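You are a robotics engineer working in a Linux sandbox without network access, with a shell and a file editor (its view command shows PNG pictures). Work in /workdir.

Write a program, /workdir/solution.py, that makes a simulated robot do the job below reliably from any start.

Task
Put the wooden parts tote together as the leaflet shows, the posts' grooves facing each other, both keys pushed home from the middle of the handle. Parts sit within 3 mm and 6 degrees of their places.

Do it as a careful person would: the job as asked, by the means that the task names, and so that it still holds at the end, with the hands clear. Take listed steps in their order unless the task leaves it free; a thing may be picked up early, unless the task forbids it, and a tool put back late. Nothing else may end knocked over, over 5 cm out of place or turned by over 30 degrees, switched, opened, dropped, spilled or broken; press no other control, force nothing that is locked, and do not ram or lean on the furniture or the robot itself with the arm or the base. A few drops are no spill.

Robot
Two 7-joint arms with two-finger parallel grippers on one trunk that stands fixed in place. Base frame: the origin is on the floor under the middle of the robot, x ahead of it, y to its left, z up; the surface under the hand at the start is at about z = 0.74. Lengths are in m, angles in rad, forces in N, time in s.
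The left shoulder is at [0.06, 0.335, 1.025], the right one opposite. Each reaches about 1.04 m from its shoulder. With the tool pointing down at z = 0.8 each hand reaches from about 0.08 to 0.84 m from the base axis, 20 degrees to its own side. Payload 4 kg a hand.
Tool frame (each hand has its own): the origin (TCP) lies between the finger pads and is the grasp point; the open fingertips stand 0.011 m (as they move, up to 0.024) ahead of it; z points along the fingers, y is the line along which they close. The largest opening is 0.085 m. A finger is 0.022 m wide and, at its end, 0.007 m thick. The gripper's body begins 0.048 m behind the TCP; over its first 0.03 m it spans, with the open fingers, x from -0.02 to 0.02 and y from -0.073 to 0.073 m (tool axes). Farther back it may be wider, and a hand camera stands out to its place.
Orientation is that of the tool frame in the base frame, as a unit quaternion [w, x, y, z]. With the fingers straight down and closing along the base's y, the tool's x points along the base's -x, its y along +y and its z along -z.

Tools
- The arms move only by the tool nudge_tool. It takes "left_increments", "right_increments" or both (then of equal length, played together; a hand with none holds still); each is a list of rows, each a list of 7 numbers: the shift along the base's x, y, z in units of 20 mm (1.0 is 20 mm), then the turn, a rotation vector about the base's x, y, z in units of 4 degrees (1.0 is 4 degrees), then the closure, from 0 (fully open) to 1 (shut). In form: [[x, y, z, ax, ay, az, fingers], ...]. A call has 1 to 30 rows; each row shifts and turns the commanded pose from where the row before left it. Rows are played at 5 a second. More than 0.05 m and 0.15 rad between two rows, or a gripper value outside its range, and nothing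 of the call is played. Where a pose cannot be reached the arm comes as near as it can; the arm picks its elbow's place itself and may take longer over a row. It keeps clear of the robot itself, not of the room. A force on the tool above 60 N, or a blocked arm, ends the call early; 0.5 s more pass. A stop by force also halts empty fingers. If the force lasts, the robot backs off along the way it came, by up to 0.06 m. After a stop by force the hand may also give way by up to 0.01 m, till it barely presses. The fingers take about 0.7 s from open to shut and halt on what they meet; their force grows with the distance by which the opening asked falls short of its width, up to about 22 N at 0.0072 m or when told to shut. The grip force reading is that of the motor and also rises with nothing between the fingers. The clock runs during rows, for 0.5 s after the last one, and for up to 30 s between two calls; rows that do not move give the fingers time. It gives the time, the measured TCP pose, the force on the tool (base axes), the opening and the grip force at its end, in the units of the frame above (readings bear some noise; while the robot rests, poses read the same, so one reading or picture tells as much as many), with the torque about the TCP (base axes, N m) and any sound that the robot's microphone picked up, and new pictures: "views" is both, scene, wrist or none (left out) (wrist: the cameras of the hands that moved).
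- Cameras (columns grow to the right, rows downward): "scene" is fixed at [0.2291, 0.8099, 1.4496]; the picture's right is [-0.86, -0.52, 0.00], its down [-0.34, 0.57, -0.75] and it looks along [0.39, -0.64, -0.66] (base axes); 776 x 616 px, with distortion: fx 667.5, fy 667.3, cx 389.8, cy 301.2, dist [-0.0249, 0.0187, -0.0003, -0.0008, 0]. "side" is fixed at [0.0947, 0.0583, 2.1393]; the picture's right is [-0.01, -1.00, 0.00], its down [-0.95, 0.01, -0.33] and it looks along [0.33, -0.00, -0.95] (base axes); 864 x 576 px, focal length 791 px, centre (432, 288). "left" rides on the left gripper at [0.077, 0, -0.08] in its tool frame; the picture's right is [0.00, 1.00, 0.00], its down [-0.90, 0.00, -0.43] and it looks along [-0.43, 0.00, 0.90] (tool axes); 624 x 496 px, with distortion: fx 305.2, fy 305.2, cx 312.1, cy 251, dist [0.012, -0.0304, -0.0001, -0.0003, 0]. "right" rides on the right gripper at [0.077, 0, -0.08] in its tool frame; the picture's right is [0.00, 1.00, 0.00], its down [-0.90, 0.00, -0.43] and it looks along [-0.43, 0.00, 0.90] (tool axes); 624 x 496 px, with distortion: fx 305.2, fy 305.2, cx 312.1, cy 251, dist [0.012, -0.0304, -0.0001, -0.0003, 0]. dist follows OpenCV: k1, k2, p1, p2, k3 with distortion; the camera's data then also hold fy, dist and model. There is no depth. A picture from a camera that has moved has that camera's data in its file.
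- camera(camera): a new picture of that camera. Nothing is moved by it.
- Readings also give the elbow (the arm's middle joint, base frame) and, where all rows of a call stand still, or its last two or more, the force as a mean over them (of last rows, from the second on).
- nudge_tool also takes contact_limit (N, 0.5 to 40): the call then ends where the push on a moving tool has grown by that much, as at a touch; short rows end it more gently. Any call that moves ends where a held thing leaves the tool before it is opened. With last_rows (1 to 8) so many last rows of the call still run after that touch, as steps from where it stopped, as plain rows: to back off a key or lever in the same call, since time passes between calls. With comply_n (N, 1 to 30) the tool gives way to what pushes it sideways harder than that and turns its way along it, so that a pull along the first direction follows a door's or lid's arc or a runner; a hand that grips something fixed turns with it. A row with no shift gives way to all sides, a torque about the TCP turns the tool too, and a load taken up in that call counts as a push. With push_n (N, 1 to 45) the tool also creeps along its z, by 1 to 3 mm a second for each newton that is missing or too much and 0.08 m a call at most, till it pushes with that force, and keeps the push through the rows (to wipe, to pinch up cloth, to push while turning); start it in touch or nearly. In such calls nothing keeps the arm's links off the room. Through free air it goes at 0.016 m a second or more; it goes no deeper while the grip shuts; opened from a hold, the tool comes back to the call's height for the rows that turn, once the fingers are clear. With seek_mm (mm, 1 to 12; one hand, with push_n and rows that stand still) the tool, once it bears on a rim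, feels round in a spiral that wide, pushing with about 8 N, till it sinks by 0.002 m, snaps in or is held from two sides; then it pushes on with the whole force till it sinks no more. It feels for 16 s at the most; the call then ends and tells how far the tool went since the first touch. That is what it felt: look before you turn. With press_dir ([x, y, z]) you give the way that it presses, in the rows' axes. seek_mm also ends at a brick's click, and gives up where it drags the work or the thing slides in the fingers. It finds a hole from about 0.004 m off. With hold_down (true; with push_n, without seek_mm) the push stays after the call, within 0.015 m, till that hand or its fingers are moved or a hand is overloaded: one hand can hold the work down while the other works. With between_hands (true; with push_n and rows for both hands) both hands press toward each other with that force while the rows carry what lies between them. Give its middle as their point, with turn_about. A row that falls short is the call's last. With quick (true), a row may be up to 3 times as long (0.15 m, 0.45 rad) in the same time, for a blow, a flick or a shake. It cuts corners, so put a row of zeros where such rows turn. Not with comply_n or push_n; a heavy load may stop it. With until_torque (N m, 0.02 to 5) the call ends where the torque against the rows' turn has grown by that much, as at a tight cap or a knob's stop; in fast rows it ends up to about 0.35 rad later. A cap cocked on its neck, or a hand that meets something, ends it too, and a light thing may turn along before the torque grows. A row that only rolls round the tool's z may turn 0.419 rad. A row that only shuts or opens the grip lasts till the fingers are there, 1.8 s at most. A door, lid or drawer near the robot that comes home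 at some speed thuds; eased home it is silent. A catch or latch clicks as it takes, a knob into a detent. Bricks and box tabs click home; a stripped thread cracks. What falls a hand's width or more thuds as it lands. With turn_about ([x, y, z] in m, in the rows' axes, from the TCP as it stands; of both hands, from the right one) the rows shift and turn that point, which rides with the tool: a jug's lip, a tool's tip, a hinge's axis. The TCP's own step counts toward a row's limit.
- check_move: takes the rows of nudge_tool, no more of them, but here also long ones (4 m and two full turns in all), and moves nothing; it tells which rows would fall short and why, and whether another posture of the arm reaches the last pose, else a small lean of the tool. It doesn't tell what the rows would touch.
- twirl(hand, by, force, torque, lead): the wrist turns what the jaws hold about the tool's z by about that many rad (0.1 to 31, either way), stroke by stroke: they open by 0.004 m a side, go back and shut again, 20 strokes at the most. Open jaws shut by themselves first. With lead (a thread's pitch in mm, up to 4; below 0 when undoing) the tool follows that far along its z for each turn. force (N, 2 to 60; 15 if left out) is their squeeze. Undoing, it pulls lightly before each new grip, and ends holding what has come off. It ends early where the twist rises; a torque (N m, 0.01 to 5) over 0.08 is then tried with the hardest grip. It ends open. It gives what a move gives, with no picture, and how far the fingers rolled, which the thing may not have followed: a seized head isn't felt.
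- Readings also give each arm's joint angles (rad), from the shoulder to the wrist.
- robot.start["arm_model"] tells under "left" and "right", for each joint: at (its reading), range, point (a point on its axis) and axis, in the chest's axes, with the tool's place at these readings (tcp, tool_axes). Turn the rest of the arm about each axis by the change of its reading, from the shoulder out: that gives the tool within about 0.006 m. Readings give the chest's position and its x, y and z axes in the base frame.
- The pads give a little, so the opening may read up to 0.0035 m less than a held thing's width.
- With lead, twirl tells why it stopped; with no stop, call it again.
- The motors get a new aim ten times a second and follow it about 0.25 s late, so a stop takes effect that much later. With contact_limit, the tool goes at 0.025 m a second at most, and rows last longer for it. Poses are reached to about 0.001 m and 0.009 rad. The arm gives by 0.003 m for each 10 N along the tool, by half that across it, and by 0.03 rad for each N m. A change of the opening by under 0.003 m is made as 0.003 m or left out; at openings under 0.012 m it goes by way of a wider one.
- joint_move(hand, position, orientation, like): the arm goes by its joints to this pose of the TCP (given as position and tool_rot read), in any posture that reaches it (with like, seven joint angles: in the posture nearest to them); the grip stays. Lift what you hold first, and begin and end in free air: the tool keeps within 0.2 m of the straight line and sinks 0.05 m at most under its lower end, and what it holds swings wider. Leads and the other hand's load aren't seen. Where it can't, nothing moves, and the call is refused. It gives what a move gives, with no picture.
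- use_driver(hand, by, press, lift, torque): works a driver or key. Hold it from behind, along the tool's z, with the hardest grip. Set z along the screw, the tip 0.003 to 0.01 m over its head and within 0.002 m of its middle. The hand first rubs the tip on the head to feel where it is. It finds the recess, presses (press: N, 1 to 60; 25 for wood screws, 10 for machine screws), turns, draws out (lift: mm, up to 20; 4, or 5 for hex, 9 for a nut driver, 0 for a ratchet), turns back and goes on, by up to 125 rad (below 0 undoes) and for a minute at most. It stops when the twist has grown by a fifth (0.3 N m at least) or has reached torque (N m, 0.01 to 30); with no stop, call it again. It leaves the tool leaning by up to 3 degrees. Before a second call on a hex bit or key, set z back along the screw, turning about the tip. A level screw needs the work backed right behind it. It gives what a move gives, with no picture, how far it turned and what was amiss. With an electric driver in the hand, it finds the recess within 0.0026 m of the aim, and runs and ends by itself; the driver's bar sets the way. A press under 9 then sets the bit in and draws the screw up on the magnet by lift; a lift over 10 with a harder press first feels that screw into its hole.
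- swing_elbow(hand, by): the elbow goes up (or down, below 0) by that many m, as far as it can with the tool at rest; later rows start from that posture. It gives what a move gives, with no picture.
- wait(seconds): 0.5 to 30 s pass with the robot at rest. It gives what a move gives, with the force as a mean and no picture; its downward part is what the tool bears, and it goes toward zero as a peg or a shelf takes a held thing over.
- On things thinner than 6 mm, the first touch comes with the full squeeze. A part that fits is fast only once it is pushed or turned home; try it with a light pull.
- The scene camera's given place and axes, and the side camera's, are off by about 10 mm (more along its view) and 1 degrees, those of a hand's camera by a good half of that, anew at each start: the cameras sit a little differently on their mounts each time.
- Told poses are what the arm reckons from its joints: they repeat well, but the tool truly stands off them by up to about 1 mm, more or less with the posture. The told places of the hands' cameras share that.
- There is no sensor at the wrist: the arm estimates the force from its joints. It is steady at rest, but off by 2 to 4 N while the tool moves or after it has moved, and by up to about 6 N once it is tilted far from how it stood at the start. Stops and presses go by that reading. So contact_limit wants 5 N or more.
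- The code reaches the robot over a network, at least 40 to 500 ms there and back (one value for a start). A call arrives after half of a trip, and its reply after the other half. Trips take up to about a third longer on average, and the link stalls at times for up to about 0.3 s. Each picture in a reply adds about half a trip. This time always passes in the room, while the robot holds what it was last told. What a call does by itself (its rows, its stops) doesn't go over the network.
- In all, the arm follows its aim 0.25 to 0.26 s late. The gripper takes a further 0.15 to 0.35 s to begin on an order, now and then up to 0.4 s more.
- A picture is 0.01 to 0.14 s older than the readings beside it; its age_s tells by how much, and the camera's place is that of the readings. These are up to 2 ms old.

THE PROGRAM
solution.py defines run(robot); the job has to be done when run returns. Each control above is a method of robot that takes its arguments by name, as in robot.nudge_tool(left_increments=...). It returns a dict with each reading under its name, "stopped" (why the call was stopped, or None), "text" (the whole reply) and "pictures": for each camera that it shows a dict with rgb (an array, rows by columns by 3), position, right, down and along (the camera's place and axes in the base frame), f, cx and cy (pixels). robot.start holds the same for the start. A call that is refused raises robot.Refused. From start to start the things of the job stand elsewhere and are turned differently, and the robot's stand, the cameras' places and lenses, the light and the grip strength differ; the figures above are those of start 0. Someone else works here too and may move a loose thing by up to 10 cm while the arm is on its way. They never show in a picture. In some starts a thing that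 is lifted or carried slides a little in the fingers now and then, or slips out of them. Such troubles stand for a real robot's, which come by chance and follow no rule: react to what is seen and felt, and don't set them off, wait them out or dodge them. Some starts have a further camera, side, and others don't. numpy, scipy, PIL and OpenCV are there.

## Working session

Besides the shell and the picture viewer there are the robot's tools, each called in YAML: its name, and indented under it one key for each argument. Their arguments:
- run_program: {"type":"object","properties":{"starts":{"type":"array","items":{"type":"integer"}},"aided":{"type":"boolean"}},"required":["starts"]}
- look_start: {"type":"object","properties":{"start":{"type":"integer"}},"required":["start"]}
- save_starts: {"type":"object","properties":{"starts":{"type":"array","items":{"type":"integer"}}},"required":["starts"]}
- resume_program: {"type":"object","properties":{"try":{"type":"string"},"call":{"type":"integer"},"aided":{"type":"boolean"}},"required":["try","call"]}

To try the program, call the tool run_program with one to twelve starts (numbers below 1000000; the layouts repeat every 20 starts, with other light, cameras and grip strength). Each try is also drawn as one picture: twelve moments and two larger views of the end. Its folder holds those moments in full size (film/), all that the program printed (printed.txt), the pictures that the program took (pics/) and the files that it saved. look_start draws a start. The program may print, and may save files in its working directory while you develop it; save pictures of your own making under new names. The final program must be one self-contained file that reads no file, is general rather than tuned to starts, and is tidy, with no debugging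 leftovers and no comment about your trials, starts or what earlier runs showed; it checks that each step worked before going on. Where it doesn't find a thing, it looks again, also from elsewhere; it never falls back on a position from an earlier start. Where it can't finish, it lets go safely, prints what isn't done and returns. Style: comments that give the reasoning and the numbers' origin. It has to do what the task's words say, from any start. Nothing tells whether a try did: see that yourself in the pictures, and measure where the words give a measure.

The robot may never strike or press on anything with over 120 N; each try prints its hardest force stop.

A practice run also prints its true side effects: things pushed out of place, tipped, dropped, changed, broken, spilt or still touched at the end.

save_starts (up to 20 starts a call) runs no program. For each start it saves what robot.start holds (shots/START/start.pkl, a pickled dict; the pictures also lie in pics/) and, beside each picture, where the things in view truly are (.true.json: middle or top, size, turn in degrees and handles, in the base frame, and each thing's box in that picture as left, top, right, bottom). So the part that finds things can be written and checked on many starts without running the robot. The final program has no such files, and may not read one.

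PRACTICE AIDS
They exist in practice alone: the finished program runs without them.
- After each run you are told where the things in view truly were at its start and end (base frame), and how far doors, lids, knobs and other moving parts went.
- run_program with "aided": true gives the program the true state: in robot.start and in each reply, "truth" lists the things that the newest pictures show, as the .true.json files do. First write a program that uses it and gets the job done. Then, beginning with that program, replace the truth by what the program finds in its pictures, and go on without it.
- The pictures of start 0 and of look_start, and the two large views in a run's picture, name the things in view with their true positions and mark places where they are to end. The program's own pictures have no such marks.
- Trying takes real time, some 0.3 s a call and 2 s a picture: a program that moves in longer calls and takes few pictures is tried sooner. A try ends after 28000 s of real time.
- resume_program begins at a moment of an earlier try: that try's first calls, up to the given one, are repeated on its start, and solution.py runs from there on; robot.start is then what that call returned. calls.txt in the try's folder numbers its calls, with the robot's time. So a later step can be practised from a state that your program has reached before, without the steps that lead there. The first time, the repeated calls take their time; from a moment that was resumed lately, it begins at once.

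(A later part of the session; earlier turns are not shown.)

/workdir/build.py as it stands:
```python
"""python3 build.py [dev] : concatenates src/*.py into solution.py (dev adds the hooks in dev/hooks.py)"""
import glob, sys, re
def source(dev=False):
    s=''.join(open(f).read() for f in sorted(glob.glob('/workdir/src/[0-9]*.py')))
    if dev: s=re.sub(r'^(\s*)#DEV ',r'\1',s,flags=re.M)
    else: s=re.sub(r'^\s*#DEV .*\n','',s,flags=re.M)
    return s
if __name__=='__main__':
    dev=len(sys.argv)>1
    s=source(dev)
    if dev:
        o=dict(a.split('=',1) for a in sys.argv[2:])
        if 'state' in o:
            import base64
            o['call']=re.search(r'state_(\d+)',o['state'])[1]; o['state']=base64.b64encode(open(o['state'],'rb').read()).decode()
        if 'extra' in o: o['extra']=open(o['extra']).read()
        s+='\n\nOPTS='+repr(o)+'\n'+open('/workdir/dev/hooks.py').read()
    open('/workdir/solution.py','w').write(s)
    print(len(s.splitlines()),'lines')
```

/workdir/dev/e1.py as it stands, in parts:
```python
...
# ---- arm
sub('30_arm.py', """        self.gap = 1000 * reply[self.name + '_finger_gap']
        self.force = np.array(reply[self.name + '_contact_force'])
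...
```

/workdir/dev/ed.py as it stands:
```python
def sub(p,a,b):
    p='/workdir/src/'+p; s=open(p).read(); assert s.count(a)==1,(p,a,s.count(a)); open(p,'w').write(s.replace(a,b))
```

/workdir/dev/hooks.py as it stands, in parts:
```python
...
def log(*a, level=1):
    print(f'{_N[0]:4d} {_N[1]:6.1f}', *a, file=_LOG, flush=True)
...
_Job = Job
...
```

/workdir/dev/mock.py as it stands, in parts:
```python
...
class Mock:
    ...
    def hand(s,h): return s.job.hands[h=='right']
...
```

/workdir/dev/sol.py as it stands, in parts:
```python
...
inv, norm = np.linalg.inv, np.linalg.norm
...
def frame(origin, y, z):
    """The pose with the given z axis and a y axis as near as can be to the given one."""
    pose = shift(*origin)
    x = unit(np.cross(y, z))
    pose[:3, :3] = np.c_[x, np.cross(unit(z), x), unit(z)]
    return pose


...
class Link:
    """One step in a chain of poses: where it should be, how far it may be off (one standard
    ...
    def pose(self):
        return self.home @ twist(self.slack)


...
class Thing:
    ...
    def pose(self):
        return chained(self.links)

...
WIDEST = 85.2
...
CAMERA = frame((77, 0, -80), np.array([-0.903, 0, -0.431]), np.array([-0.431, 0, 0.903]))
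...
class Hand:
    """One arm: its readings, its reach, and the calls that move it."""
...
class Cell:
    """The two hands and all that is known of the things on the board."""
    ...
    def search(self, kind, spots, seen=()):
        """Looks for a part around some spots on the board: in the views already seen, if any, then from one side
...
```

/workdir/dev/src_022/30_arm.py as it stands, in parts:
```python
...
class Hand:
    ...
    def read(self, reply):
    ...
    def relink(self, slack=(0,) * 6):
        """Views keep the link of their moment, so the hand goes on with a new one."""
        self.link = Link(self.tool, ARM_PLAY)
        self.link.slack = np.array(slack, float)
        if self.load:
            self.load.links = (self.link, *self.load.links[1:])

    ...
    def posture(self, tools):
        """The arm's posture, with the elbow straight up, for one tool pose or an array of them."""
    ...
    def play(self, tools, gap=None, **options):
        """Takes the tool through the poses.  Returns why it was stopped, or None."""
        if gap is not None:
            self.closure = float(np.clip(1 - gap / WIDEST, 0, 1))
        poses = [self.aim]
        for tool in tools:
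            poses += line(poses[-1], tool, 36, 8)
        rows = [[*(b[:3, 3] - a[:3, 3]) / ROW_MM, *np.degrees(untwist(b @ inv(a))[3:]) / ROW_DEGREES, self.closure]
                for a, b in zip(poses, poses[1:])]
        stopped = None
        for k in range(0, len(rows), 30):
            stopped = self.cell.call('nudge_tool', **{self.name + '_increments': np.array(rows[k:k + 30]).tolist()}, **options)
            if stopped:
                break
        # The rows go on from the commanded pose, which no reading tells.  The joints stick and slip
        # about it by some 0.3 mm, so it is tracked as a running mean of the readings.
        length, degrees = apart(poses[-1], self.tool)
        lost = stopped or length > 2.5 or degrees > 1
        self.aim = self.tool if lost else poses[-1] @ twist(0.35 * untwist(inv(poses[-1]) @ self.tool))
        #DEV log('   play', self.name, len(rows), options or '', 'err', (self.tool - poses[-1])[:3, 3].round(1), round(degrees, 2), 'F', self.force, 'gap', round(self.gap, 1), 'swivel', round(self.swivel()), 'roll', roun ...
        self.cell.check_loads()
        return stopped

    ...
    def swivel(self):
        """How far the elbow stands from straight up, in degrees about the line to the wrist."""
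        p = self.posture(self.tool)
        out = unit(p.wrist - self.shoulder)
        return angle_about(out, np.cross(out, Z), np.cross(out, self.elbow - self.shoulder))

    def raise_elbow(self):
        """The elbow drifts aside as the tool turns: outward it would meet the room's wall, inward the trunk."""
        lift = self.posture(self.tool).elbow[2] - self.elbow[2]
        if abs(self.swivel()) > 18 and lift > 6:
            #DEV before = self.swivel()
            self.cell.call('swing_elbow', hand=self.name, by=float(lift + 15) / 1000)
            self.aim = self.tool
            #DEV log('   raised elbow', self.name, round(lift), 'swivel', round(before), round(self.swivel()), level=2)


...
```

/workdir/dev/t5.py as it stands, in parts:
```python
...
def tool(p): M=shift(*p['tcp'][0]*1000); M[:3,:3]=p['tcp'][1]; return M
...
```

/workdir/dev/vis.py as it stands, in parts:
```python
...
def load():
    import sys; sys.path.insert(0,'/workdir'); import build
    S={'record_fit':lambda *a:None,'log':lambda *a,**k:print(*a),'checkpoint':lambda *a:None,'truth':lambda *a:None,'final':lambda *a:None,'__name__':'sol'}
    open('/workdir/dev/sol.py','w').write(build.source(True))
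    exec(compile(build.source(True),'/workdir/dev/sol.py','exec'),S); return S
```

```bash
cd /workdir/dev; python3 - <<'E'
from ed import sub
sub('30_arm.py', "'FLIPPED' * bool(self.flipped), stopped or '', level=2)", "'q', self.joints, 'FLIPPED' * bool(self.flipped), stopped or '', level=2)")
sub('30_arm.py', "round(before), round(self.swivel()), level=2)", "round(before), round(self.swivel()), 'q', self.joints, level=2)")
E
cat > x_probe.py <<'E'
# practice: goes on from a clean try that had the first rail in
_build = _Job.build
def _b(self):
    for h in self.hands:
        h.load = None; h.read(self.robot.start); h.aim = h.goal = h.tool; h.closure = float(np.clip(1 - h.gap / WIDEST, 0, 1)); h.relink()
        log('START', h.name, h.tool[:3, 3].round(), h.tool[:3, 2].round(2), h.tool[:3, 0].round(2), h.joints, h.elbow.round(), round(h.swivel()))
    for seat in self.seats[:13]:
        if not seat.part:
            part = min((p for p in self.parts if p.kind is seat.kind and not p.seat), key=lambda p: p.pose[0, 3])
            part.links = (*self.base.links, Link(seat.pose, seat.play)); part.seat, seat.part = seat, part
    self.seats = self.seats[:14]
    globals()['MOST_STEPS'] = 6
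    globals()['final'] = lambda job: None
    _build(self)
_Job.build = _b
_follow0 = Cell.follow
def _fl(self, hand, path):
    if path:
        p = hand.posture(np.array(path))
        log('PATH', hand.name, len(path), 'to', path[-1][:3, 3].round())
        for name in ('span', 'bearing', 'lean', 'twist', 'bend', 'roll'): log('     ', name, getattr(p, name).round()[::2].astype(int).tolist())
    return _follow0(self, hand, path)
Cell.follow = _fl
E
cd ..; ls runs/023_start111/state_*; python3 build.py dev state=runs/023_start111/state_234.pkl extra=dev/x_probe.py
```

```text
runs/023_start111/state_112.pkl
runs/023_start111/state_147.pkl
runs/023_start111/state_196.pkl
runs/023_start111/state_234.pkl
runs/023_start111/state_242.pkl
runs/023_start111/state_267.pkl
runs/023_start111/state_275.pkl
runs/023_start111/state_74.pkl
2586 lines
```

resume_program:
  try: "022_start111"
  call: 910

```text
start 111: the program ran to its end; ended at 1389 s after 66 calls; force stops 0; side effects: pressed on wallx- with the arm or base; picture: runs/024_start111/film.png
truly, at the start (base frame, m): grooved post middle [0.435, -0.22, 0.807], turned -90.0 degrees; grooved post middle [0.435, -0.28, 0.807], turned 0.0 degrees; grooved post middle [0.435, -0.34, 0.807], turned -90.0 degrees; grooved post middle [0.435, -0.4, 0.807], turned -180.0 degrees; long divider middle [0.665, 0.255, 0.787], turned -90.0 degrees; tall end panel middle [0.665, -0.235, 0.839], turned -90.0 degrees; side panel middle [0.61, 0.255, 0.793], turned -90.0 degrees; top rail middle [0.485, 0.255, 0.766], turned -90.0 degrees; handle key middle [0.498, -0.331, 0.762], turned 56.0 degrees; tall end panel middle [0.665, -0.375, 0.839], turned -90.0 degrees; side panel middle [0.555, 0.255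, 0.793], turned -90.0 degrees; top rail middle [0.425, 0.255, 0.766], turned -90.0 degrees; handle key middle [0.488, -0.448, 0.748], turned 4.0 degrees; short divider middle [0.6, -0.235, 0.784], turned -90.0 degrees; short divider middle [0.6, -0.375, 0.784], turned -90.0 degrees; short divider middle [0.535, -0.235, 0.784], turned -90.0 degrees
truly, at the end (base frame, m): grooved post middle [0.506, -0.135, 0.811], turned 0.0 degrees; grooved post middle [0.626, -0.135, 0.811], turned 90.0 degrees; grooved post middle [0.625, 0.075, 0.811], turned -180.0 degrees; grooved post middle [0.505, 0.075, 0.811], turned -89.0 degrees; long divider middle [0.566, -0.03, 0.799], turned -90.0 degrees; tall end panel middle [0.566, -0.135, 0.857], turned 0.0 degrees; side panel middle [0.506, -0.031, 0.811], turned 90.0 degrees; top rail middle [0.486, 0.256, 0.766], turned -90.0 degrees; handle key middle [0.499, -0.331, 0.762], turned 56.0 degrees; tall end panel middle [0.565, 0.076, 0.857], turned 0.0 degrees; side panel middle [0.626, -0.03, 0.811], turned 90.0 degrees; top rail middle [0.626, -0.03, 0.856], turned 90.0 degrees; handle key middle [0.488, -0.448, 0.748], turned 4.0 degrees; short divider middle [0.566, -0.031, 0.802], turned 0.0 degrees; short divider middle [0.566, 0.021, 0.802], turned 0.0 degrees; short divider middle [0.566, -0.081, 0.802], turned 0.0 degrees
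Setback: stopped in row 4 (right hand): the arm was blocked (upper arm on something outside); the commanded pose is now the measured one.
Setback: the right hand fell short.
Setback: the right hand fell short.
Setback: stopped in row 3 (right hand): the arm was blocked; the commanded pose is now the measured one.
Stopped: the top rail could not be set in.
Stopped: the right hand fell short.
Not set in: top rail
```

```bash
cd /workdir; grep -E "START|right|TROUBLE|       |TEXT" runs/024_start111/log.txt | grep -v "PLAN" | cut -c1-200 | sed -e 's/F \[[^]]*\] gap [0-9.]* //' | awk 'NR<=2 || (NR>8 && NR<62)'
```

```text
 234    0.0 START left [626. -28. 925.] [-0.01 -0.21 -0.98] [-0.    0.98 -0.21] [  36.   53.   24.   49.  -31.   78. -106.] [ 335.  137. 1278.] 19
 234    0.0 START right [ 636. -163.  952.] [-0.13  0.83 -0.55] [0.95 0.27 0.18] [ -33.   84.  -95.   61. -147.  -78.  175.] [ 404. -568. 1076.] 92
 248 1316.0       span [455, 467, 483, 504, 524, 548, 577, 608, 642, 653]
 248 1316.0       bearing [-19, -19, -19, -19, -25, -30, -35, -39, -43, -44]
 248 1316.0       lean [37, 32, 27, 24, 26, 30, 34, 38, 44, 47]
 248 1316.0       twist [17, 15, 13, 12, 12, 11, 10, 9, 9, 9]
 248 1316.0       bend [43, 51, 58, 66, 69, 72, 76, 80, 85, 86]
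 248 1316.0       roll [59, 61, 64, 66, 61, 56, 52, 49, 46, 44]
 253 1325.4    raised elbow right 192 swivel 92 92 q [ -33.   84.  -95.   61. -147.  -78.  175.]
 253 1325.4 PATH right 32 to [ 455. -229.  935.]
 253 1325.4       span [630, 612, 594, 577, 559, 542, 525, 508, 491, 475, 459, 443, 428, 412, 398, 383]
 253 1325.4       bearing [-8, -9, -10, -11, -12, -13, -14, -15, -17, -18, -20, -21, -23, -24, -26, -28]
 253 1325.4       lean [55, 53, 51, 50, 48, 47, 46, 45, 44, 44, 43, 43, 43, 42, 42, 43]
 253 1325.4       twist [53, 54, 56, 57, 58, 59, 60, 62, 63, 64, 65, 66, 67, 67, 68, 68]
 253 1325.4       bend [88, 86, 84, 83, 81, 80, 79, 79, 78, 78, 77, 77, 77, 77, 77, 77]
 253 1325.4       roll [-44, -33, -23, -12, -2, 9, 19, 30, 40, 51, 61, 72, 82, 93, 103, 114]
 254 1327.1    play right 5  err [ 0.2 -0.  -0.6] 0.55 swivel 94 roll 36 q [ -39.   86.  -96.   72. -145.  -71.  145.]  
 255 1329.1    raised elbow right 225 swivel 94 65 q [ -38.   71.  -71.   72. -175.  -65.  165.]
 256 1330.7    play right 5  err [ 0.1 -0.3  0.3] 0.34 swivel 73 roll 56 q [ -46.   75.  -79.   82. -168.  -59.  125.]  
 257 1331.8    raised elbow right 168 swivel 73 67 q [ -45.   72.  -74.   82. -174.  -58.  131.]
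 258 1334.3 TEXT time_s: 1334.3
right_position: [0.5531, -0.164, 0.948]
right_tool_rot: [-0.408, 0.703, -0.49
 258 1334.3    play right 4  err [-4.6 27.5  3.3] 2.67 swivel 72 roll 83 q [ -48.   74.  -79.   91. -167.  -51.   98.]  stopped in row 4 (right hand): the arm was blocked (
 258 1334.3 TROUBLE stopped in row 4 (right hand): the arm was blocked (upper arm on something outside); the commanded pose is now the measured one
 260 1336.0    play right 1 {'contact_limit': 20} err [0.1 0.  0.3] 0.0 swivel 74 roll 85 q [ -48.   74.  -81.   91. -166.  -51.   96.]  
 261 1337.2    raised elbow right 184 swivel 74 66 q [ -47.   70.  -75.   91. -175.  -50.  104.]
 261 1337.2 PATH right 27 to [ 510. -449. 1070.]
 261 1337.2       span [513, 517, 522, 528, 535, 543, 550, 557, 564, 570, 575, 580, 583, 584]
 261 1337.2       bearing [-11, -12, -13, -14, -15, -15, -15, -15, -15, -15, -15, -15, -14, -14]
 261 1337.2       lean [44, 41, 38, 35, 33, 31, 29, 27, 26, 25, 23, 22, 22, 21]
 261 1337.2       twist [61, 56, 51, 46, 41, 36, 31, 26, 21, 17, 12, 7, 2, 0]
 261 1337.2       bend [77, 76, 76, 76, 77, 78, 79, 80, 80, 81, 82, 83, 83, 83]
 261 1337.2       roll [25, 16, 7, -2, -11, -21, -31, -41, -52, -63, -75, -86, -98, -104]
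 262 1338.9    play right 5  err [-2.1 10.2  0.3] 0.62 swivel 77 roll 71 q [ -50.   71.  -87.   89. -155.  -60.  111.]  
 263 1339.8 TEXT time_s: 1339.8
right_position: [0.5426, -0.1992, 0.967]
right_tool_rot: [-0.398, 0.833, -0.34
 263 1339.8    raised elbow right 192 swivel 77 76 q [ -50.   71.  -87.   89. -156.  -60.  111.]
 264 1340.8    play right 2  err [-0.8  7.9 -0.7] 0.73 swivel 77 roll 70 q [ -50.   71.  -87.   89. -155.  -61.  111.]  
 264 1340.8 TROUBLE the right hand fell short
 266 1343.2    play right 1 {'contact_limit': 20} err [ 0. -0. -0.] 0.0 swivel 77 roll 70 q [ -50.   71.  -87.   89. -155.  -61.  111.]  
 267 1344.2 TEXT time_s: 1344.2
right_position: [0.544, -0.2019, 0.9665]
right_tool_rot: [-0.397, 0.834, -0.33
 267 1344.2    raised elbow right 189 swivel 77 76 q [ -50.   71.  -86.   89. -156.  -61.  112.]
 267 1344.2 PATH right 23 to [ 510. -449. 1070.]
 267 1344.2       span [522, 573, 612, 639, 653, 655, 647, 633, 615, 598, 587, 584]
 267 1344.2       bearing [-12, -11, -10, -8, -6, -4, -3, -3, -4, -7, -11, -14]
 267 1344.2       lean [38, 41, 43, 45, 45, 43, 39, 35, 30, 26, 22, 21]
 267 1344.2       twist [51, 41, 32, 24, 17, 9, 3, -1, -4, -4, -2, 0]
 267 1344.2       bend [76, 87, 96, 103, 107, 108, 105, 100, 94, 89, 84, 83]
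 267 1344.2       roll [7, 8, 5, -2, -11, -23, -35, -48, -62, -78, -95, -104]
 268 1345.8    play right 5  err [ 0.6 -1.2 -0. ] 0.59 swivel 79 roll 52 q [ -39.   70.  -88.   66. -152.  -94.  129.]  
 269 1347.6    raised elbow right 154 swivel 79 49 q [ -35.   56.  -59.   67. -175.  -89.  147.]
```

```bash
cd /workdir; python3 - <<'E'
import glob,re,collections
for f in sorted(glob.glob('runs/0[12]*/log.txt')):
    c=collections.defaultdict(list); mx=collections.defaultdict(int)
    for l in open(f):
        if m:=re.search(r'^\s*(\d+).*raised elbow (\w+) \d+ swivel (-?\d+) (-?\d+)',l):
            if abs(int(m[4]))>45 and int(m[1])>10: c[m[2]].append((int(m[1]),int(m[4])))
    if c: print(f.split('/')[1],{k:(len(v),v[0],v[-1],max(abs(x[1]) for x in v)) for k,v in c.items()})
print(len(glob.glob('runs/0[12]*/log.txt')))
E
sed -n 835,880p runs/022_start111/calls.txt | awk '{printf "%s:%s:%s ", $1,$2,substr($4,1,3)}'; python3 - <<'E'
import json,glob,numpy as np,pickle
np.set_printoptions(suppress=True,precision=2)
for f in sorted(glob.glob('runs/022_start111/pics/[89]*_right.json'))[-14:]:
    j=json.load(open(f)); print(f[-14:], np.array(j['position'])*1000, np.array(j['along']), np.array(j['down']))
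s=pickle.load(open('shots/0/start.pkl','rb')); print(np.degrees(s['arm_model']['right']['range']).round())
E
```

```text
014_start25 {'right': (4, (718, -46), (730, -49), 57)}
014_start37 {'right': (3, (952, -46), (957, -61), 61)}
015_start50 {'right': (4, (50, 67), (87, 68), 68)}
017_start48 {'left': (63, (1319, 66), (7278, 91), 124)}
024_start111 {'right': (15, (253, 92), (299, 116), 116)}
75
835:1201.3:nud 836:1201.4:cam 837:1201.6:cam 838:1203.9:nud 839:1204.0:cam 840:1204.2:cam 841:1206.2:nud 842:1207.4:nud 843:1208.7:nud 844:1210.7:nud 845:1210.8:cam 846:1211.0:cam 847:1217.7:nud 848:1217.8:cam 849:1218.0:cam 850:1220.2:nud 851:1221.4:nud 852:1221.5:cam 853:1221.6:cam 854:1223.9:nud 855:1225.3:nud 856:1227.2:nud 857:1229.0:nud 858:1230.8:nud 859:1232.0:nud 860:1232.2:cam 861:1235.0:nud 862:1236.7:nud 863:1237.7:nud 864:1239.1:swi 865:1241.2:nud 866:1242.4:swi 867:1244.2:nud 868:1245.9:swi 869:1248.1:nud 870:1249.0:swi 871:1249.8:nud 872:1250.6:nud 873:1251.5:nud 874:1253.9:nud 875:1255.5:nud 876:1257.1:nud 877:1258.8:nud 878:1260.4:nud 879:1262.0:nud 880:1262.9:swi 846_right.json [697.4 -80.4 973.9] [-0.62  0.   -0.78] [-0.78  0.    0.62]
849_right.json [696.3 -80.5 899.9] [-0.61  0.   -0.79] [-0.79 -0.    0.61]
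853_right.json [697.1 -80.5 951.9] [-0.61  0.   -0.79] [-0.79  0.    0.61]
868_right.json [ 599.4 -292.2  944. ] [ 0.    0.43 -0.9 ] [-0.    0.9   0.43]
894_right.json [ 624.1  -29.  1007.7] [-0.43  0.   -0.9 ] [-0.9  -0.01  0.43]
897_right.json [625.2 -29.2 998.6] [-0.43  0.   -0.9 ] [-0.9  -0.01  0.43]
903_right.json [625.  -29.4 991. ] [-0.44 -0.   -0.9 ] [-0.9   0.    0.44]
906_right.json [623.5 -29.5 917.5] [-0.43 -0.   -0.9 ] [-0.9   0.    0.43]
910_right.json [623.3 -28.8 972.8] [-0.43 -0.   -0.9 ] [-0.9   0.    0.43]
955_right.json [ 719.2 -207.4 1009.7] [-0.52  0.63 -0.57] [-0.8  -0.6   0.08]
958_right.json [ 719.4 -207.3 1009.6] [-0.53  0.63 -0.57] [-0.8  -0.6   0.08]
962_right.json [ 719.4 -207.2 1009.6] [-0.53  0.63 -0.57] [-0.8  -0.6   0.08]
966_right.json [ 719.3 -207.2 1009.7] [-0.53  0.63 -0.57] [-0.8  -0.6   0.08]
970_right.json [ 719.4 -207.2 1009.6] [-0.53  0.63 -0.57] [-0.8  -0.6   0.08]
[[-175.  175.]
 [-126.  126.]
 [-175.  175.]
 [   2.  145.]
 [-175.  175.]
 [-117.  117.]
 [-175.  175.]]
```

```bash
cd /workdir; f(){ grep -E "$2" runs/$1/log.txt | grep -E "play|raised|UNFLIP" | awk -v a=$3 -v b=$4 '$1>=a && $1<=b' | sed -e 's/F \[[^]]*\] gap [0-9.]* //' | cut -c1-130; }; echo 014_25; f 014_start25 right 708 740; echo 017_48; f 017_start48 left 1300 1335; echo 015_50;  f 015_start50 right 40 66
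```

```text
014_25
 708 1148.8    raised elbow right 18 swivel -22 -16
 709 1150.7    play right 6  err [-0.3  0.  -0.5] 0.24 swivel -26 roll -136 
 710 1151.9    raised elbow right 28 swivel -26 -20
 712 1153.2    raised elbow right 18 swivel -20 -20
 713 1156.0    play right 7  err [-0.6 -0.1 -0.1] 0.45 swivel -39 roll -88 
 714 1158.0    raised elbow right 60 swivel -39 -15
 715 1160.1    play right 7  err [ 1.  -0.3  0.1] 0.24 swivel -37 roll -37 
 716 1161.5    raised elbow right 50 swivel -37 -25
 717 1163.6    play right 7  err [-0.3 -0.3 -0.6] 0.32 swivel -46 roll -20 
 718 1164.5    raised elbow right 70 swivel -46 -46
 720 1165.8    raised elbow right 70 swivel -46 -46
 721 1167.9    play right 7  err [0.8 0.2 1.1] 0.28 swivel -57 roll -9 
 722 1168.8    raised elbow right 119 swivel -57 -57
 723 1170.9    play right 7  err [-0.5  0.   0.5] 0.34 swivel -61 roll 15 
 724 1172.4    raised elbow right 150 swivel -61 -44
 725 1173.7    play right 3  err [-0.2 -0.3  0.2] 0.13 swivel -44 roll 25 
 726 1174.8    raised elbow right 84 swivel -44 -40
 728 1176.1    raised elbow right 68 swivel -40 -40
 729 1178.2    play right 7  err [0.1 0.3 0.7] 0.22 swivel -49 roll 0 
 730 1179.1    raised elbow right 95 swivel -49 -49
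 731 1181.3    play right 7  err [-0.5  0.2 -0.4] 0.44 swivel -47 roll -23 
 732 1182.5    raised elbow right 78 swivel -47 -40
 733 1184.6    play right 7  err [-0.3 -0.6  0.2] 0.43 swivel -41 roll -44 
 734 1186.5    raised elbow right 58 swivel -41 -15
 735 1187.9    play right 4  err [ 0.1  0.1 -0.3] 0.3 swivel -20 roll -34 
 736 1189.1    raised elbow right 15 swivel -20 -15
 738 1199.8    play right 1  err [ 0.1  0.  -0. ] 0.11 swivel -15 roll -30 
 739 1201.9    play right 7  err [-0.3  0.4  0.3] 0.33 swivel -24 roll -62 
 740 1203.3    raised elbow right 25 swivel -24 -14
017_48
1304 2114.3    play left 7  err [ 0.4 -0.   0.1] 0.43 swivel 37 roll 111  
1305 2115.6    raised elbow left 33 swivel 37 28
1306 2117.1    play left 4  err [-0.4 -0.5  0. ] 0.41 swivel 39 roll 106  
1307 2118.1    raised elbow left 34 swivel 39 36
1309 2119.4    raised elbow left 30 swivel 36 34
1310 2121.2    play left 5  err [ 0.2  0.3 -0.5] 0.2 swivel 54 roll 87  
1311 2122.7    raised elbow left 42 swivel 54 36
1312 2124.4    play left 5  err [ 0.1  0.1 -0.4] 0.46 swivel 50 roll 56  
1313 2126.4    raised elbow left 28 swivel 50 38
1314 2127.8    play left 4  err [-0.   0.2 -0.2] 0.37 swivel 42 roll 33  
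1315 2129.8    raised elbow left 23 swivel 42 41
1316 2131.2    play left 4  err [ 0.6 -0.4  0.7] 0.27 swivel 40 roll 8  
1317 2132.2    raised elbow left 21 swivel 40 36
1318 2133.9    play left 4  err [  7.3 -15.7  -1. ] 18.05 swivel 66 roll 4  
1319 2134.9    raised elbow left 51 swivel 66 66
1320 2135.7    play left 4  err [  6.  -14.8  -0.9] 16.96 swivel 66 roll 4  
1321 2136.7    play left 1 {'contact_limit': 20} err [ 0.1  0.  -0.1] 0.2 swivel 66 roll 4  
1323 2138.5    raised elbow left 51 swivel 66 66
1324 2140.2    play left 5  err [-0.7  0.5 -0.2] 0.41 swivel 66 roll 37  
1325 2142.9    raised elbow left 72 swivel 66 16
1326 2144.5    play left 5  err [-0.1 -0.4 -0.5] 0.16 swivel 26 roll 56  
1327 2145.9    raised elbow left 18 swivel 26 18
1328 2147.6    play left 5  err [ 0.3  0.3 -0.1] 0.44 swivel 21 roll 85  
1329 2148.8    raised elbow left 13 swivel 21 16
1330 2150.4    play left 5  err [-0.1  0.3  0.7] 0.34 swivel 12 roll 112  
1331 2151.5    play left 2  err [-0.1  0.5  0.3] 0.2 swivel 12 roll 112  
015_50
  40   68.3    raised elbow right 9 swivel 18 18
  41   70.8    play right 7  err [-0.1 -0.3 -0.2] 0.4 swivel 20 roll -70 
  42   72.4    raised elbow right 14 swivel 20 16
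  43   73.9    play right 3  err [-0.1  0.2 -0.2] 0.32 swivel 19 roll -67 
  44   75.5    raised elbow right 14 swivel 19 16
  46   78.2    play right 5  err [-0.   0.5  0.6] 0.25 swivel 19 roll -32 
  47   79.7    raised elbow right 14 swivel 19 15
  48   81.8    play right 5  err [-0.1  1.   0.9] 0.22 swivel 17 roll 25 
  49   84.5    play right 6  err [ 0.3 -3.1  0.3] 0.52 swivel 69 roll 83 
  50   85.8    raised elbow right 155 swivel 69 67
  52   87.8    raised elbow right 149 swivel 67 67
  53   89.8    play right 5  err [-0.   0.   0.3] 0.31 swivel 63 roll 94 
  54   91.8    raised elbow right 127 swivel 63 36
  55   93.8    play right 5  err [-0.6  0.  -0.4] 0.47 swivel 34 roll 95 
  56   95.8    raised elbow right 39 swivel 34 15
  57   97.8    play right 5  err [ 0.2 -0.  -0.1] 0.47 swivel 21 roll 103 
  58   99.5    raised elbow right 16 swivel 21 15
  59  101.1    play right 3  err [ 0.  -0.2 -0. ] 0.19 swivel 15 roll 102 
  61  103.9    play right 5  err [-0.1 -0.1  0.3] 0.06 swivel 25 roll 82 
  62  105.6    raised elbow right 21 swivel 25 15
  63  107.5    play right 5  err [-0.2 -0.3 -0.7] 0.34 swivel 28 roll 53 
  64  109.5    raised elbow right 28 swivel 28 13
  65  111.5    play right 5  err [-0.  -0.1 -0.5] 0.51 swivel 29 roll 23 
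  66  113.4    raised elbow right 28 swivel 29 13
```

```bash
cd /workdir; sed -i 's/self.seats\[:13\]/self.seats[:12]/; s/self.seats = self.seats\[:14\]/self.seats = self.seats[:13]/' dev/x_probe.py; python3 build.py dev state=runs/023_start111/state_234.pkl extra=dev/x_probe.py
```

```text
2586 lines
```

resume_program:
  try: "022_start111"
  call: 853

```text
start 111: the program ran to its end; ended at 1303 s after 64 calls; force stops 0; side effects: none; picture: runs/025_start111/film.png
truly, at the start (base frame, m): grooved post middle [0.435, -0.22, 0.807], turned -90.0 degrees; grooved post middle [0.435, -0.28, 0.807], turned 0.0 degrees; grooved post middle [0.435, -0.34, 0.807], turned -90.0 degrees; grooved post middle [0.435, -0.4, 0.807], turned -180.0 degrees; long divider middle [0.665, 0.255, 0.787], turned -90.0 degrees; tall end panel middle [0.665, -0.235, 0.839], turned -90.0 degrees; side panel middle [0.61, 0.255, 0.793], turned -90.0 degrees; top rail middle [0.485, 0.255, 0.766], turned -90.0 degrees; handle key middle [0.498, -0.331, 0.762], turned 56.0 degrees; tall end panel middle [0.665, -0.375, 0.839], turned -90.0 degrees; side panel middle [0.555, 0.255, 0.793], turned -90.0 degrees; top rail middle [0.425, 0.255, 0.766], turned -90.0 degrees; handle key middle [0.488, -0.448, 0.748], turned 4.0 degrees; short divider middle [0.6, -0.235, 0.784], turned -90.0 degrees; short divider middle [0.6, -0.375, 0.784], turned -90.0 degrees; short divider middle [0.535, -0.235, 0.784], turned -90.0 degrees
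truly, at the end (base frame, m): grooved post middle [0.506, -0.135, 0.811], turned 0.0 degrees; grooved post middle [0.626, -0.135, 0.811], turned 90.0 degrees; grooved post middle [0.625, 0.075, 0.811], turned -180.0 degrees; grooved post middle [0.505, 0.075, 0.811], turned -89.0 degrees; long divider middle [0.566, -0.03, 0.799], turned -90.0 degrees; tall end panel middle [0.566, -0.135, 0.857], turned 0.0 degrees; side panel middle [0.506, -0.031, 0.811], turned 90.0 degrees; top rail middle [0.485, 0.255, 0.766], turned -90.0 degrees; handle key middle [0.499, -0.331, 0.762], turned 56.0 degrees; tall end panel middle [0.565, 0.076, 0.857], turned 0.0 degrees; side panel middle [0.626, -0.03, 0.811], turned 90.0 degrees; top rail middle [0.626, -0.03, 0.856], turned 90.0 degrees; handle key middle [0.488, -0.448, 0.748], turned 4.0 degrees; short divider middle [0.566, -0.031, 0.802], turned 0.0 degrees; short divider middle [0.566, 0.021, 0.802], turned 0.0 degrees; short divider middle [0.566, -0.081, 0.802], turned 0.0 degrees
Setback: the right hand fell short.
Stopped: the right hand fell short.
The tote is complete.
```

```bash
cd /workdir; grep -E "START|right|TROUBLE|       |TEXT" runs/025_start111/log.txt | grep -v "PLAN" | cut -c1-200 | sed -e 's/F \[[^]]*\] gap [0-9.]* //' | awk 'NR<=2 || (NR>8 && NR<56)' | cut -c12-175
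```

```text
 START left [563.  97. 922.] [ 0.   -0.84 -0.54] [ 0.   -0.54  0.84] [-16.  47. -20.  93. -54.  58. 128.] [ 352.  417. 1315.] -15
 START right [546. -30. 893.] [ 0. -0. -1.] [ 1. -0.  0.] [  16.   47.  -32.   71. -155.  -69.  131.] [ 355. -252. 1315.] 25
    raised elbow right 17 swivel 25 16 q [  21.   45.  -21.   71. -164.  -67.  137.]
 PATH right 25 to [ 510. -449. 1070.]
       span [608, 624, 642, 663, 662, 638, 617, 601, 589, 582, 579, 582, 584]
       bearing [32, 32, 32, 32, 30, 25, 20, 15, 9, 2, -4, -11, -14]
       lean [42, 40, 39, 38, 35, 31, 27, 24, 22, 21, 20, 21, 21]
       twist [0, 0, 0, 0, 0, 0, 0, 0, 0, 0, 0, 0, 0]
       bend [69, 75, 83, 90, 92, 89, 86, 85, 83, 83, 83, 83, 83]
       roll [32, 32, 32, 32, 25, 9, -8, -25, -42, -60, -78, -95, -104]
    play right 7  err [-0.2 -0.2 -0.1] 0.0 swivel 27 roll 46 q [  17.   41.  -35.   52. -157.  -92.  136.]  
    raised elbow right 13 swivel 27 8 q [  28.   38.   -9.   52. -174.  -90.  145.]
    play right 6  err [-0.  -0.5  0.5] 0.04 swivel 34 roll 13 q [  -7.   35.  -53.   66. -153.  -91.  168.]  
    raised elbow right 28 swivel 34 28 q [  -4.   33.  -45.   66. -157.  -89.  171.]
    play right 5  err [ 0.8 13.4  0. ] 3.02 swivel 95 roll 5 q [ -28.   62. -113.   74. -114. -118.  175.]  
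    raised elbow right 188 swivel 95 95 q [ -28.   62. -113.   74. -114. -118.  175.]
    play right 2  err [-0.4 12.5 -1.4] 3.02 swivel 95 roll 5 q [ -28.   62. -113.   74. -114. -117.  175.]  
 TROUBLE the right hand fell short
    play right 1 {'contact_limit': 20} err [0.  0.1 0.1] 0.0 swivel 95 roll 5 q [ -28.   62. -113.   74. -114. -117.  175.]  
       span [400, 413, 431, 452, 477, 507, 535, 562, 586, 607, 625, 640, 652, 662, 669, 676, 684, 692, 677, 664]
       bearing [-22, -22, -22, -22, -22, -23, -23, -23, -23, -23, -23, -23, -23, -23, -24, -25, -26, -28, -28, -28]
       lean [32, 26, 21, 17, 14, 19, 23, 27, 31, 34, 37, 39, 42, 43, 45, 46, 48, 50, 50, 51]
       twist [18, 15, 14, 12, 12, 10, 8, 5, 2, -1, -3, -6, -8, -10, -11, -12, -12, -11, -11, -11]
       bend [38, 46, 54, 62, 70, 74, 79, 82, 86, 88, 90, 91, 91, 91, 89, 88, 86, 85, 78, 72]
       roll [54, 57, 60, 62, 64, 50, 37, 24, 11, -2, -16, -29, -43, -57, -72, -87, -102, -117, -116, -115]
    play right 2 {'contact_limit': 20} err [0.  0.1 0. ] 0.0 swivel 94 roll 5 q [ -28.   62. -113.   74. -114. -117.  175.]  
    play right 1  err [ 0. -0.  0.] 0.53 swivel 95 roll 5 q [ -28.   62. -113.   74. -114. -118.  176.]  
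    raised elbow right 190 swivel 95 95 q [ -28.   62. -113.   74. -114. -118.  176.]
 PATH right 12 to [ 636. -163.  952.]
       span [585, 614, 632, 639, 637, 629]
       bearing [7, 3, 0, -3, -6, -8]
       lean [21, 30, 37, 44, 49, 55]
       twist [0, 10, 20, 31, 42, 53]
       bend [83, 89, 92, 92, 90, 87]
       roll [-47, -45, -42, -41, -41, -44]
    play right 5  err [-0.   0.   0.3] 0.53 swivel 101 roll 9 q [ -26.   72. -110.   61. -121. -109.  171.]  
    raised elbow right 198 swivel 101 90 q [ -28.   67. -102.   61. -129. -105.  175.]
    play right 5  err [ 0.3 -0.3  0.1] 0.14 swivel 102 roll 11 q [ -31.   85. -105.   60. -135.  -87.  169.]  
    raised elbow right 217 swivel 102 90 q [ -32.   80.  -94.   60. -145.  -83.  175.]
    play right 3  err [-0.2  0.8  0. ] 0.36 swivel 96 roll 8 q [ -33.   85.  -98.   61. -143.  -79.  173.]  
    raised elbow right 203 swivel 96 93 q [ -33.   84.  -95.   61. -146.  -78.  175.]
    play right 1 {'contact_limit': 20} err [ 0.1 -0.1 -0.2] 0.2 swivel 94 roll 7 q [ -33.   85.  -97.   61. -145.  -79.  174.]  
    raised elbow right 198 swivel 94 94 q [ -33.   85.  -97.   61. -145.  -79.  174.]
 PATH right 15 to [ 510. -449. 1070.]
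       span [630, 658, 673, 673, 659, 634, 601, 584]
       bearing [-8, -8, -8, -7, -7, -8, -12, -14]
       lean [55, 54, 52, 48, 42, 34, 25, 21]
       twist [53, 42, 31, 21, 11, 4, 0, 0]
       bend [88, 97, 104, 107, 104, 97, 88, 83]
```

save_starts:
  starts: [111,50,25,37,48,119]

```text
shots/111: start.pkl, pics/000_scene.true.json, pics/000_right.true.json, pics/000_left.true.json, pics/000_side.true.json
shots/50: start.pkl, pics/000_scene.true.json, pics/000_right.true.json, pics/000_left.true.json, pics/000_side.true.json
shots/25: start.pkl, pics/000_scene.true.json, pics/000_right.true.json, pics/000_left.true.json, pics/000_side.true.json
shots/37: start.pkl, pics/000_scene.true.json, pics/000_right.true.json, pics/000_left.true.json, pics/000_side.true.json
shots/48: start.pkl, pics/000_scene.true.json, pics/000_right.true.json, pics/000_left.true.json, pics/000_side.true.json
shots/119: start.pkl, pics/000_scene.true.json, pics/000_right.true.json, pics/000_left.true.json, pics/000_side.true.json
```

```bash
cd /workdir; python3 - <<'E'
import pickle,glob,numpy as np
for f in sorted(glob.glob('shots/*/start.pkl'),key=lambda f:int(f.split('/')[1])):
    s=pickle.load(open(f,'rb')); print(f.split('/')[1],*[np.degrees(s[h+'_joint angles']).round().astype(int).tolist() for h in('left','right')])
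E
```

```text
0 [2, 31, -33, 75, 17, 79, 145] [-36, 33, -75, 87, 32, 85, 141]
1 [20, 24, -20, 77, 8, 80, 140] [45, 21, 76, 91, -20, 85, -147]
2 [41, 21, -7, 81, 3, 78, 132] [19, 30, 57, 82, -25, 81, -143]
3 [18, 36, -24, 55, 14, 91, 142] [28, 24, 53, 89, -19, 77, -153]
4 [35, 42, 0, 41, 0, 97, 144] [22, 14, 54, 92, -11, 80, -146]
5 [21, 24, -19, 75, 8, 83, 140] [35, 18, 59, 96, -16, 75, -153]
6 [6, 18, -30, 82, 9, 82, 144] [-28, 16, -43, 86, 11, 83, 165]
7 [53, 25, 5, 77, -2, 77, 132] [-13, 27, 30, 79, -13, 78, -136]
8 [23, 36, -16, 52, 9, 93, 145] [38, 29, 71, 86, -27, 84, -146]
9 [26, 29, -16, 79, 8, 73, 137] [20, 33, 54, 81, -27, 80, -145]
10 [25, 28, -16, 80, 8, 74, 138] [25, 12, 58, 91, -10, 83, -146]
11 [50, 20, 8, 84, -3, 77, 138] [37, 29, 79, 91, -29, 84, -137]
12 [12, 36, -31, 62, 17, 86, 140] [-46, 31, -83, 85, 31, 91, 144]
13 [26, 20, -25, 82, 8, 80, 129] [50, 16, 79, 92, -16, 85, -150]
14 [41, 19, -5, 86, 2, 75, 134] [40, 24, 62, 96, -22, 74, -153]
15 [14, 21, -24, 74, 8, 87, 142] [31, 27, 54, 85, -22, 80, -156]
16 [12, 36, -28, 68, 16, 80, 141] [38, 30, 80, 94, -30, 81, -135]
17 [34, 42, -4, 40, 3, 98, 144] [34, 19, 69, 89, -17, 84, -144]
18 [15, 35, -26, 60, 15, 88, 142] [-41, 39, -69, 84, 37, 82, 150]
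19 [6, 23, -35, 82, 13, 79, 138] [123, -31, 92, 97, 32, 83, 145]
25 [39, 20, -7, 86, 3, 74, 133] [31, 18, 61, 83, -16, 87, -151]
37 [40, 19, -5, 87, 2, 74, 135] [39, 34, 82, 90, -33, 85, -135]
48 [15, 21, -23, 78, 8, 83, 142] [24, 32, 56, 83, -27, 79, -146]
50 [37, 43, 3, 35, -3, 102, 145] [118, -37, 76, 90, 36, 98, 141]
111 [41, 20, -5, 88, 2, 72, 134] [-1, 32, 39, 75, -20, 80, -141]
119 [11, 35, -29, 70, 17, 79, 141] [-49, 31, -86, 86, 31, 91, 145]
```

```bash
cd /workdir/dev; cat > w1.py <<'E'
import vis,numpy as np,json,glob,pickle,sys,types
S=vis.load(); globals().update({k:v for k,v in S.items() if k[:2]!='__'})
st=pickle.load(open('/workdir/shots/111/start.pkl','rb'))
cell=types.SimpleNamespace(robot=types.SimpleNamespace(start=st))
H={n:Hand(n,cell) for n in('left','right')}
def scan(run):
    out=[]
    for f in sorted(glob.glob(f'{run}/pics/*_*.json'),key=lambda f:int(f.split('/')[-1].split('_')[0])):
        n=f.split('_')[-1][:-5]
        if n in H:
            j=json.load(open(f)); tool=frame(1000*np.array(j['position']),j['down'],j['along'])@inv(CAMERA); p=H[n].posture(tool)
            b,t=p.bend,np.radians(p.twist); m=np.hypot(b*np.cos(t),max(abs(b*np.sin(t))-20,0))
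            out.append((f.split('/')[-1][:-5],round(float(m)),round(float(b)),round(float(p.twist)),round(float(p.span))))
    return out
print([o for o in scan('/workdir/runs/022_start111') if 'right' in o[0] and o[1]<50])
for run in sorted(glob.glob('/workdir/runs/02[12]_start*')): print(run[-7:],min(scan(run),key=lambda o:o[1]),end='; ')
E
python3 w1.py; cd ..; python3 - <<'E'
# long runs of swing_elbow calls that achieve little show as many 0.9 s calls
L=[l.split() for l in open('runs/022_start111/calls.txt')]
t=[float(l[1]) for l in L]
print([(i+1,t[i]) for i in range(1,870) if L[i][3]=='swing_elbow' and t[i]-t[i-1]<0.95])
print([(i+1,t[i],round(t[i]-t[i-1],1)) for i in range(1,870) if L[i][3]=='nudge_tool' and t[i]-t[i-1]>3.2 and L[i+1][3]!='camera'])
E
```

```text
[('077_right', 33, 36, -23, 450), ('103_right', 47, 49, 16, 418), ('147_right', 47, 47, 0, 420), ('185_right', 47, 47, 0, 421), ('237_right', 47, 47, 0, 431), ('390_right', 16, 36, -95, 372), ('393_right', 16, 36, -95, 372), ('398_right', 16, 36, -95, 372), ('402_right', 16, 36, -95, 372), ('406_right', 16, 36, -95, 372), ('739_right', 32, 34, -17, 453), ('784_right', 44, 45, -12, 553), ('812_right', 49, 51, 16, 499)]
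start70 ('317_right', 16, 32, -65, 409); start72 ('199_left', 25, 42, -112, 385); start73 ('933_left', 18, 24, 44, 385); start74 ('296_right', 29, 48, 73, 392); start75 ('1015_right', 8, 28, -84, 405); start76 ('316_right', 17, 32, 61, 425); start77 ('842_left', 22, 40, -71, 371); start78 ('779_right', 21, 30, 46, 464); start80 ('1238_right', 16, 35, -75, 390); start81 ('1012_right', 18, 37, 74, 395); start82 ('117_left', 12, 28, 69, 381); start83 ('857_right', 22, 41, 76, 425); tart104 ('850_right', 34, 48, 53, 369); tart105 ('134_left', 24, 40, -61, 445); tart106 ('1409_right', 15, 34, 76, 398); tart107 ('863_right', 24, 34, -47, 336); tart108 ('943_right', 15, 34, 102, 429); tart109 ('879_right', 19, 38, 76, 347); tart110 ('1311_left', 14, 33, -79, 408); tart111 ('390_right', 16, 36, -95, 372); tart112 ('389_right', 14, 34, -89, 381); tart113 ('098_right', 34, 39, -29, 415); tart115 ('175_left', 17, 37, -97, 491); tart119 ('462_right', 24, 34, 46, 435); [(72, 123.0), (240, 343.4), (419, 622.8), (488, 724.6), (510, 753.4), (512, 755.8), (520, 767.1), (541, 791.3), (563, 826.7), (566, 829.2), (580, 850.2), (594, 870.0), (649, 935.9), (651, 938.1), (656, 942.1), (661, 946.1), (668, 955.9), (739, 1058.2), (741, 1061.0), (755, 1081.4), (870, 1249.0)]
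[(64, 112.1, 26.7), (274, 401.3, 13.7), (307, 455.0, 14.1), (328, 488.4, 9.0), (664, 951.3, 4.2), (696, 994.0, 4.0)]
```

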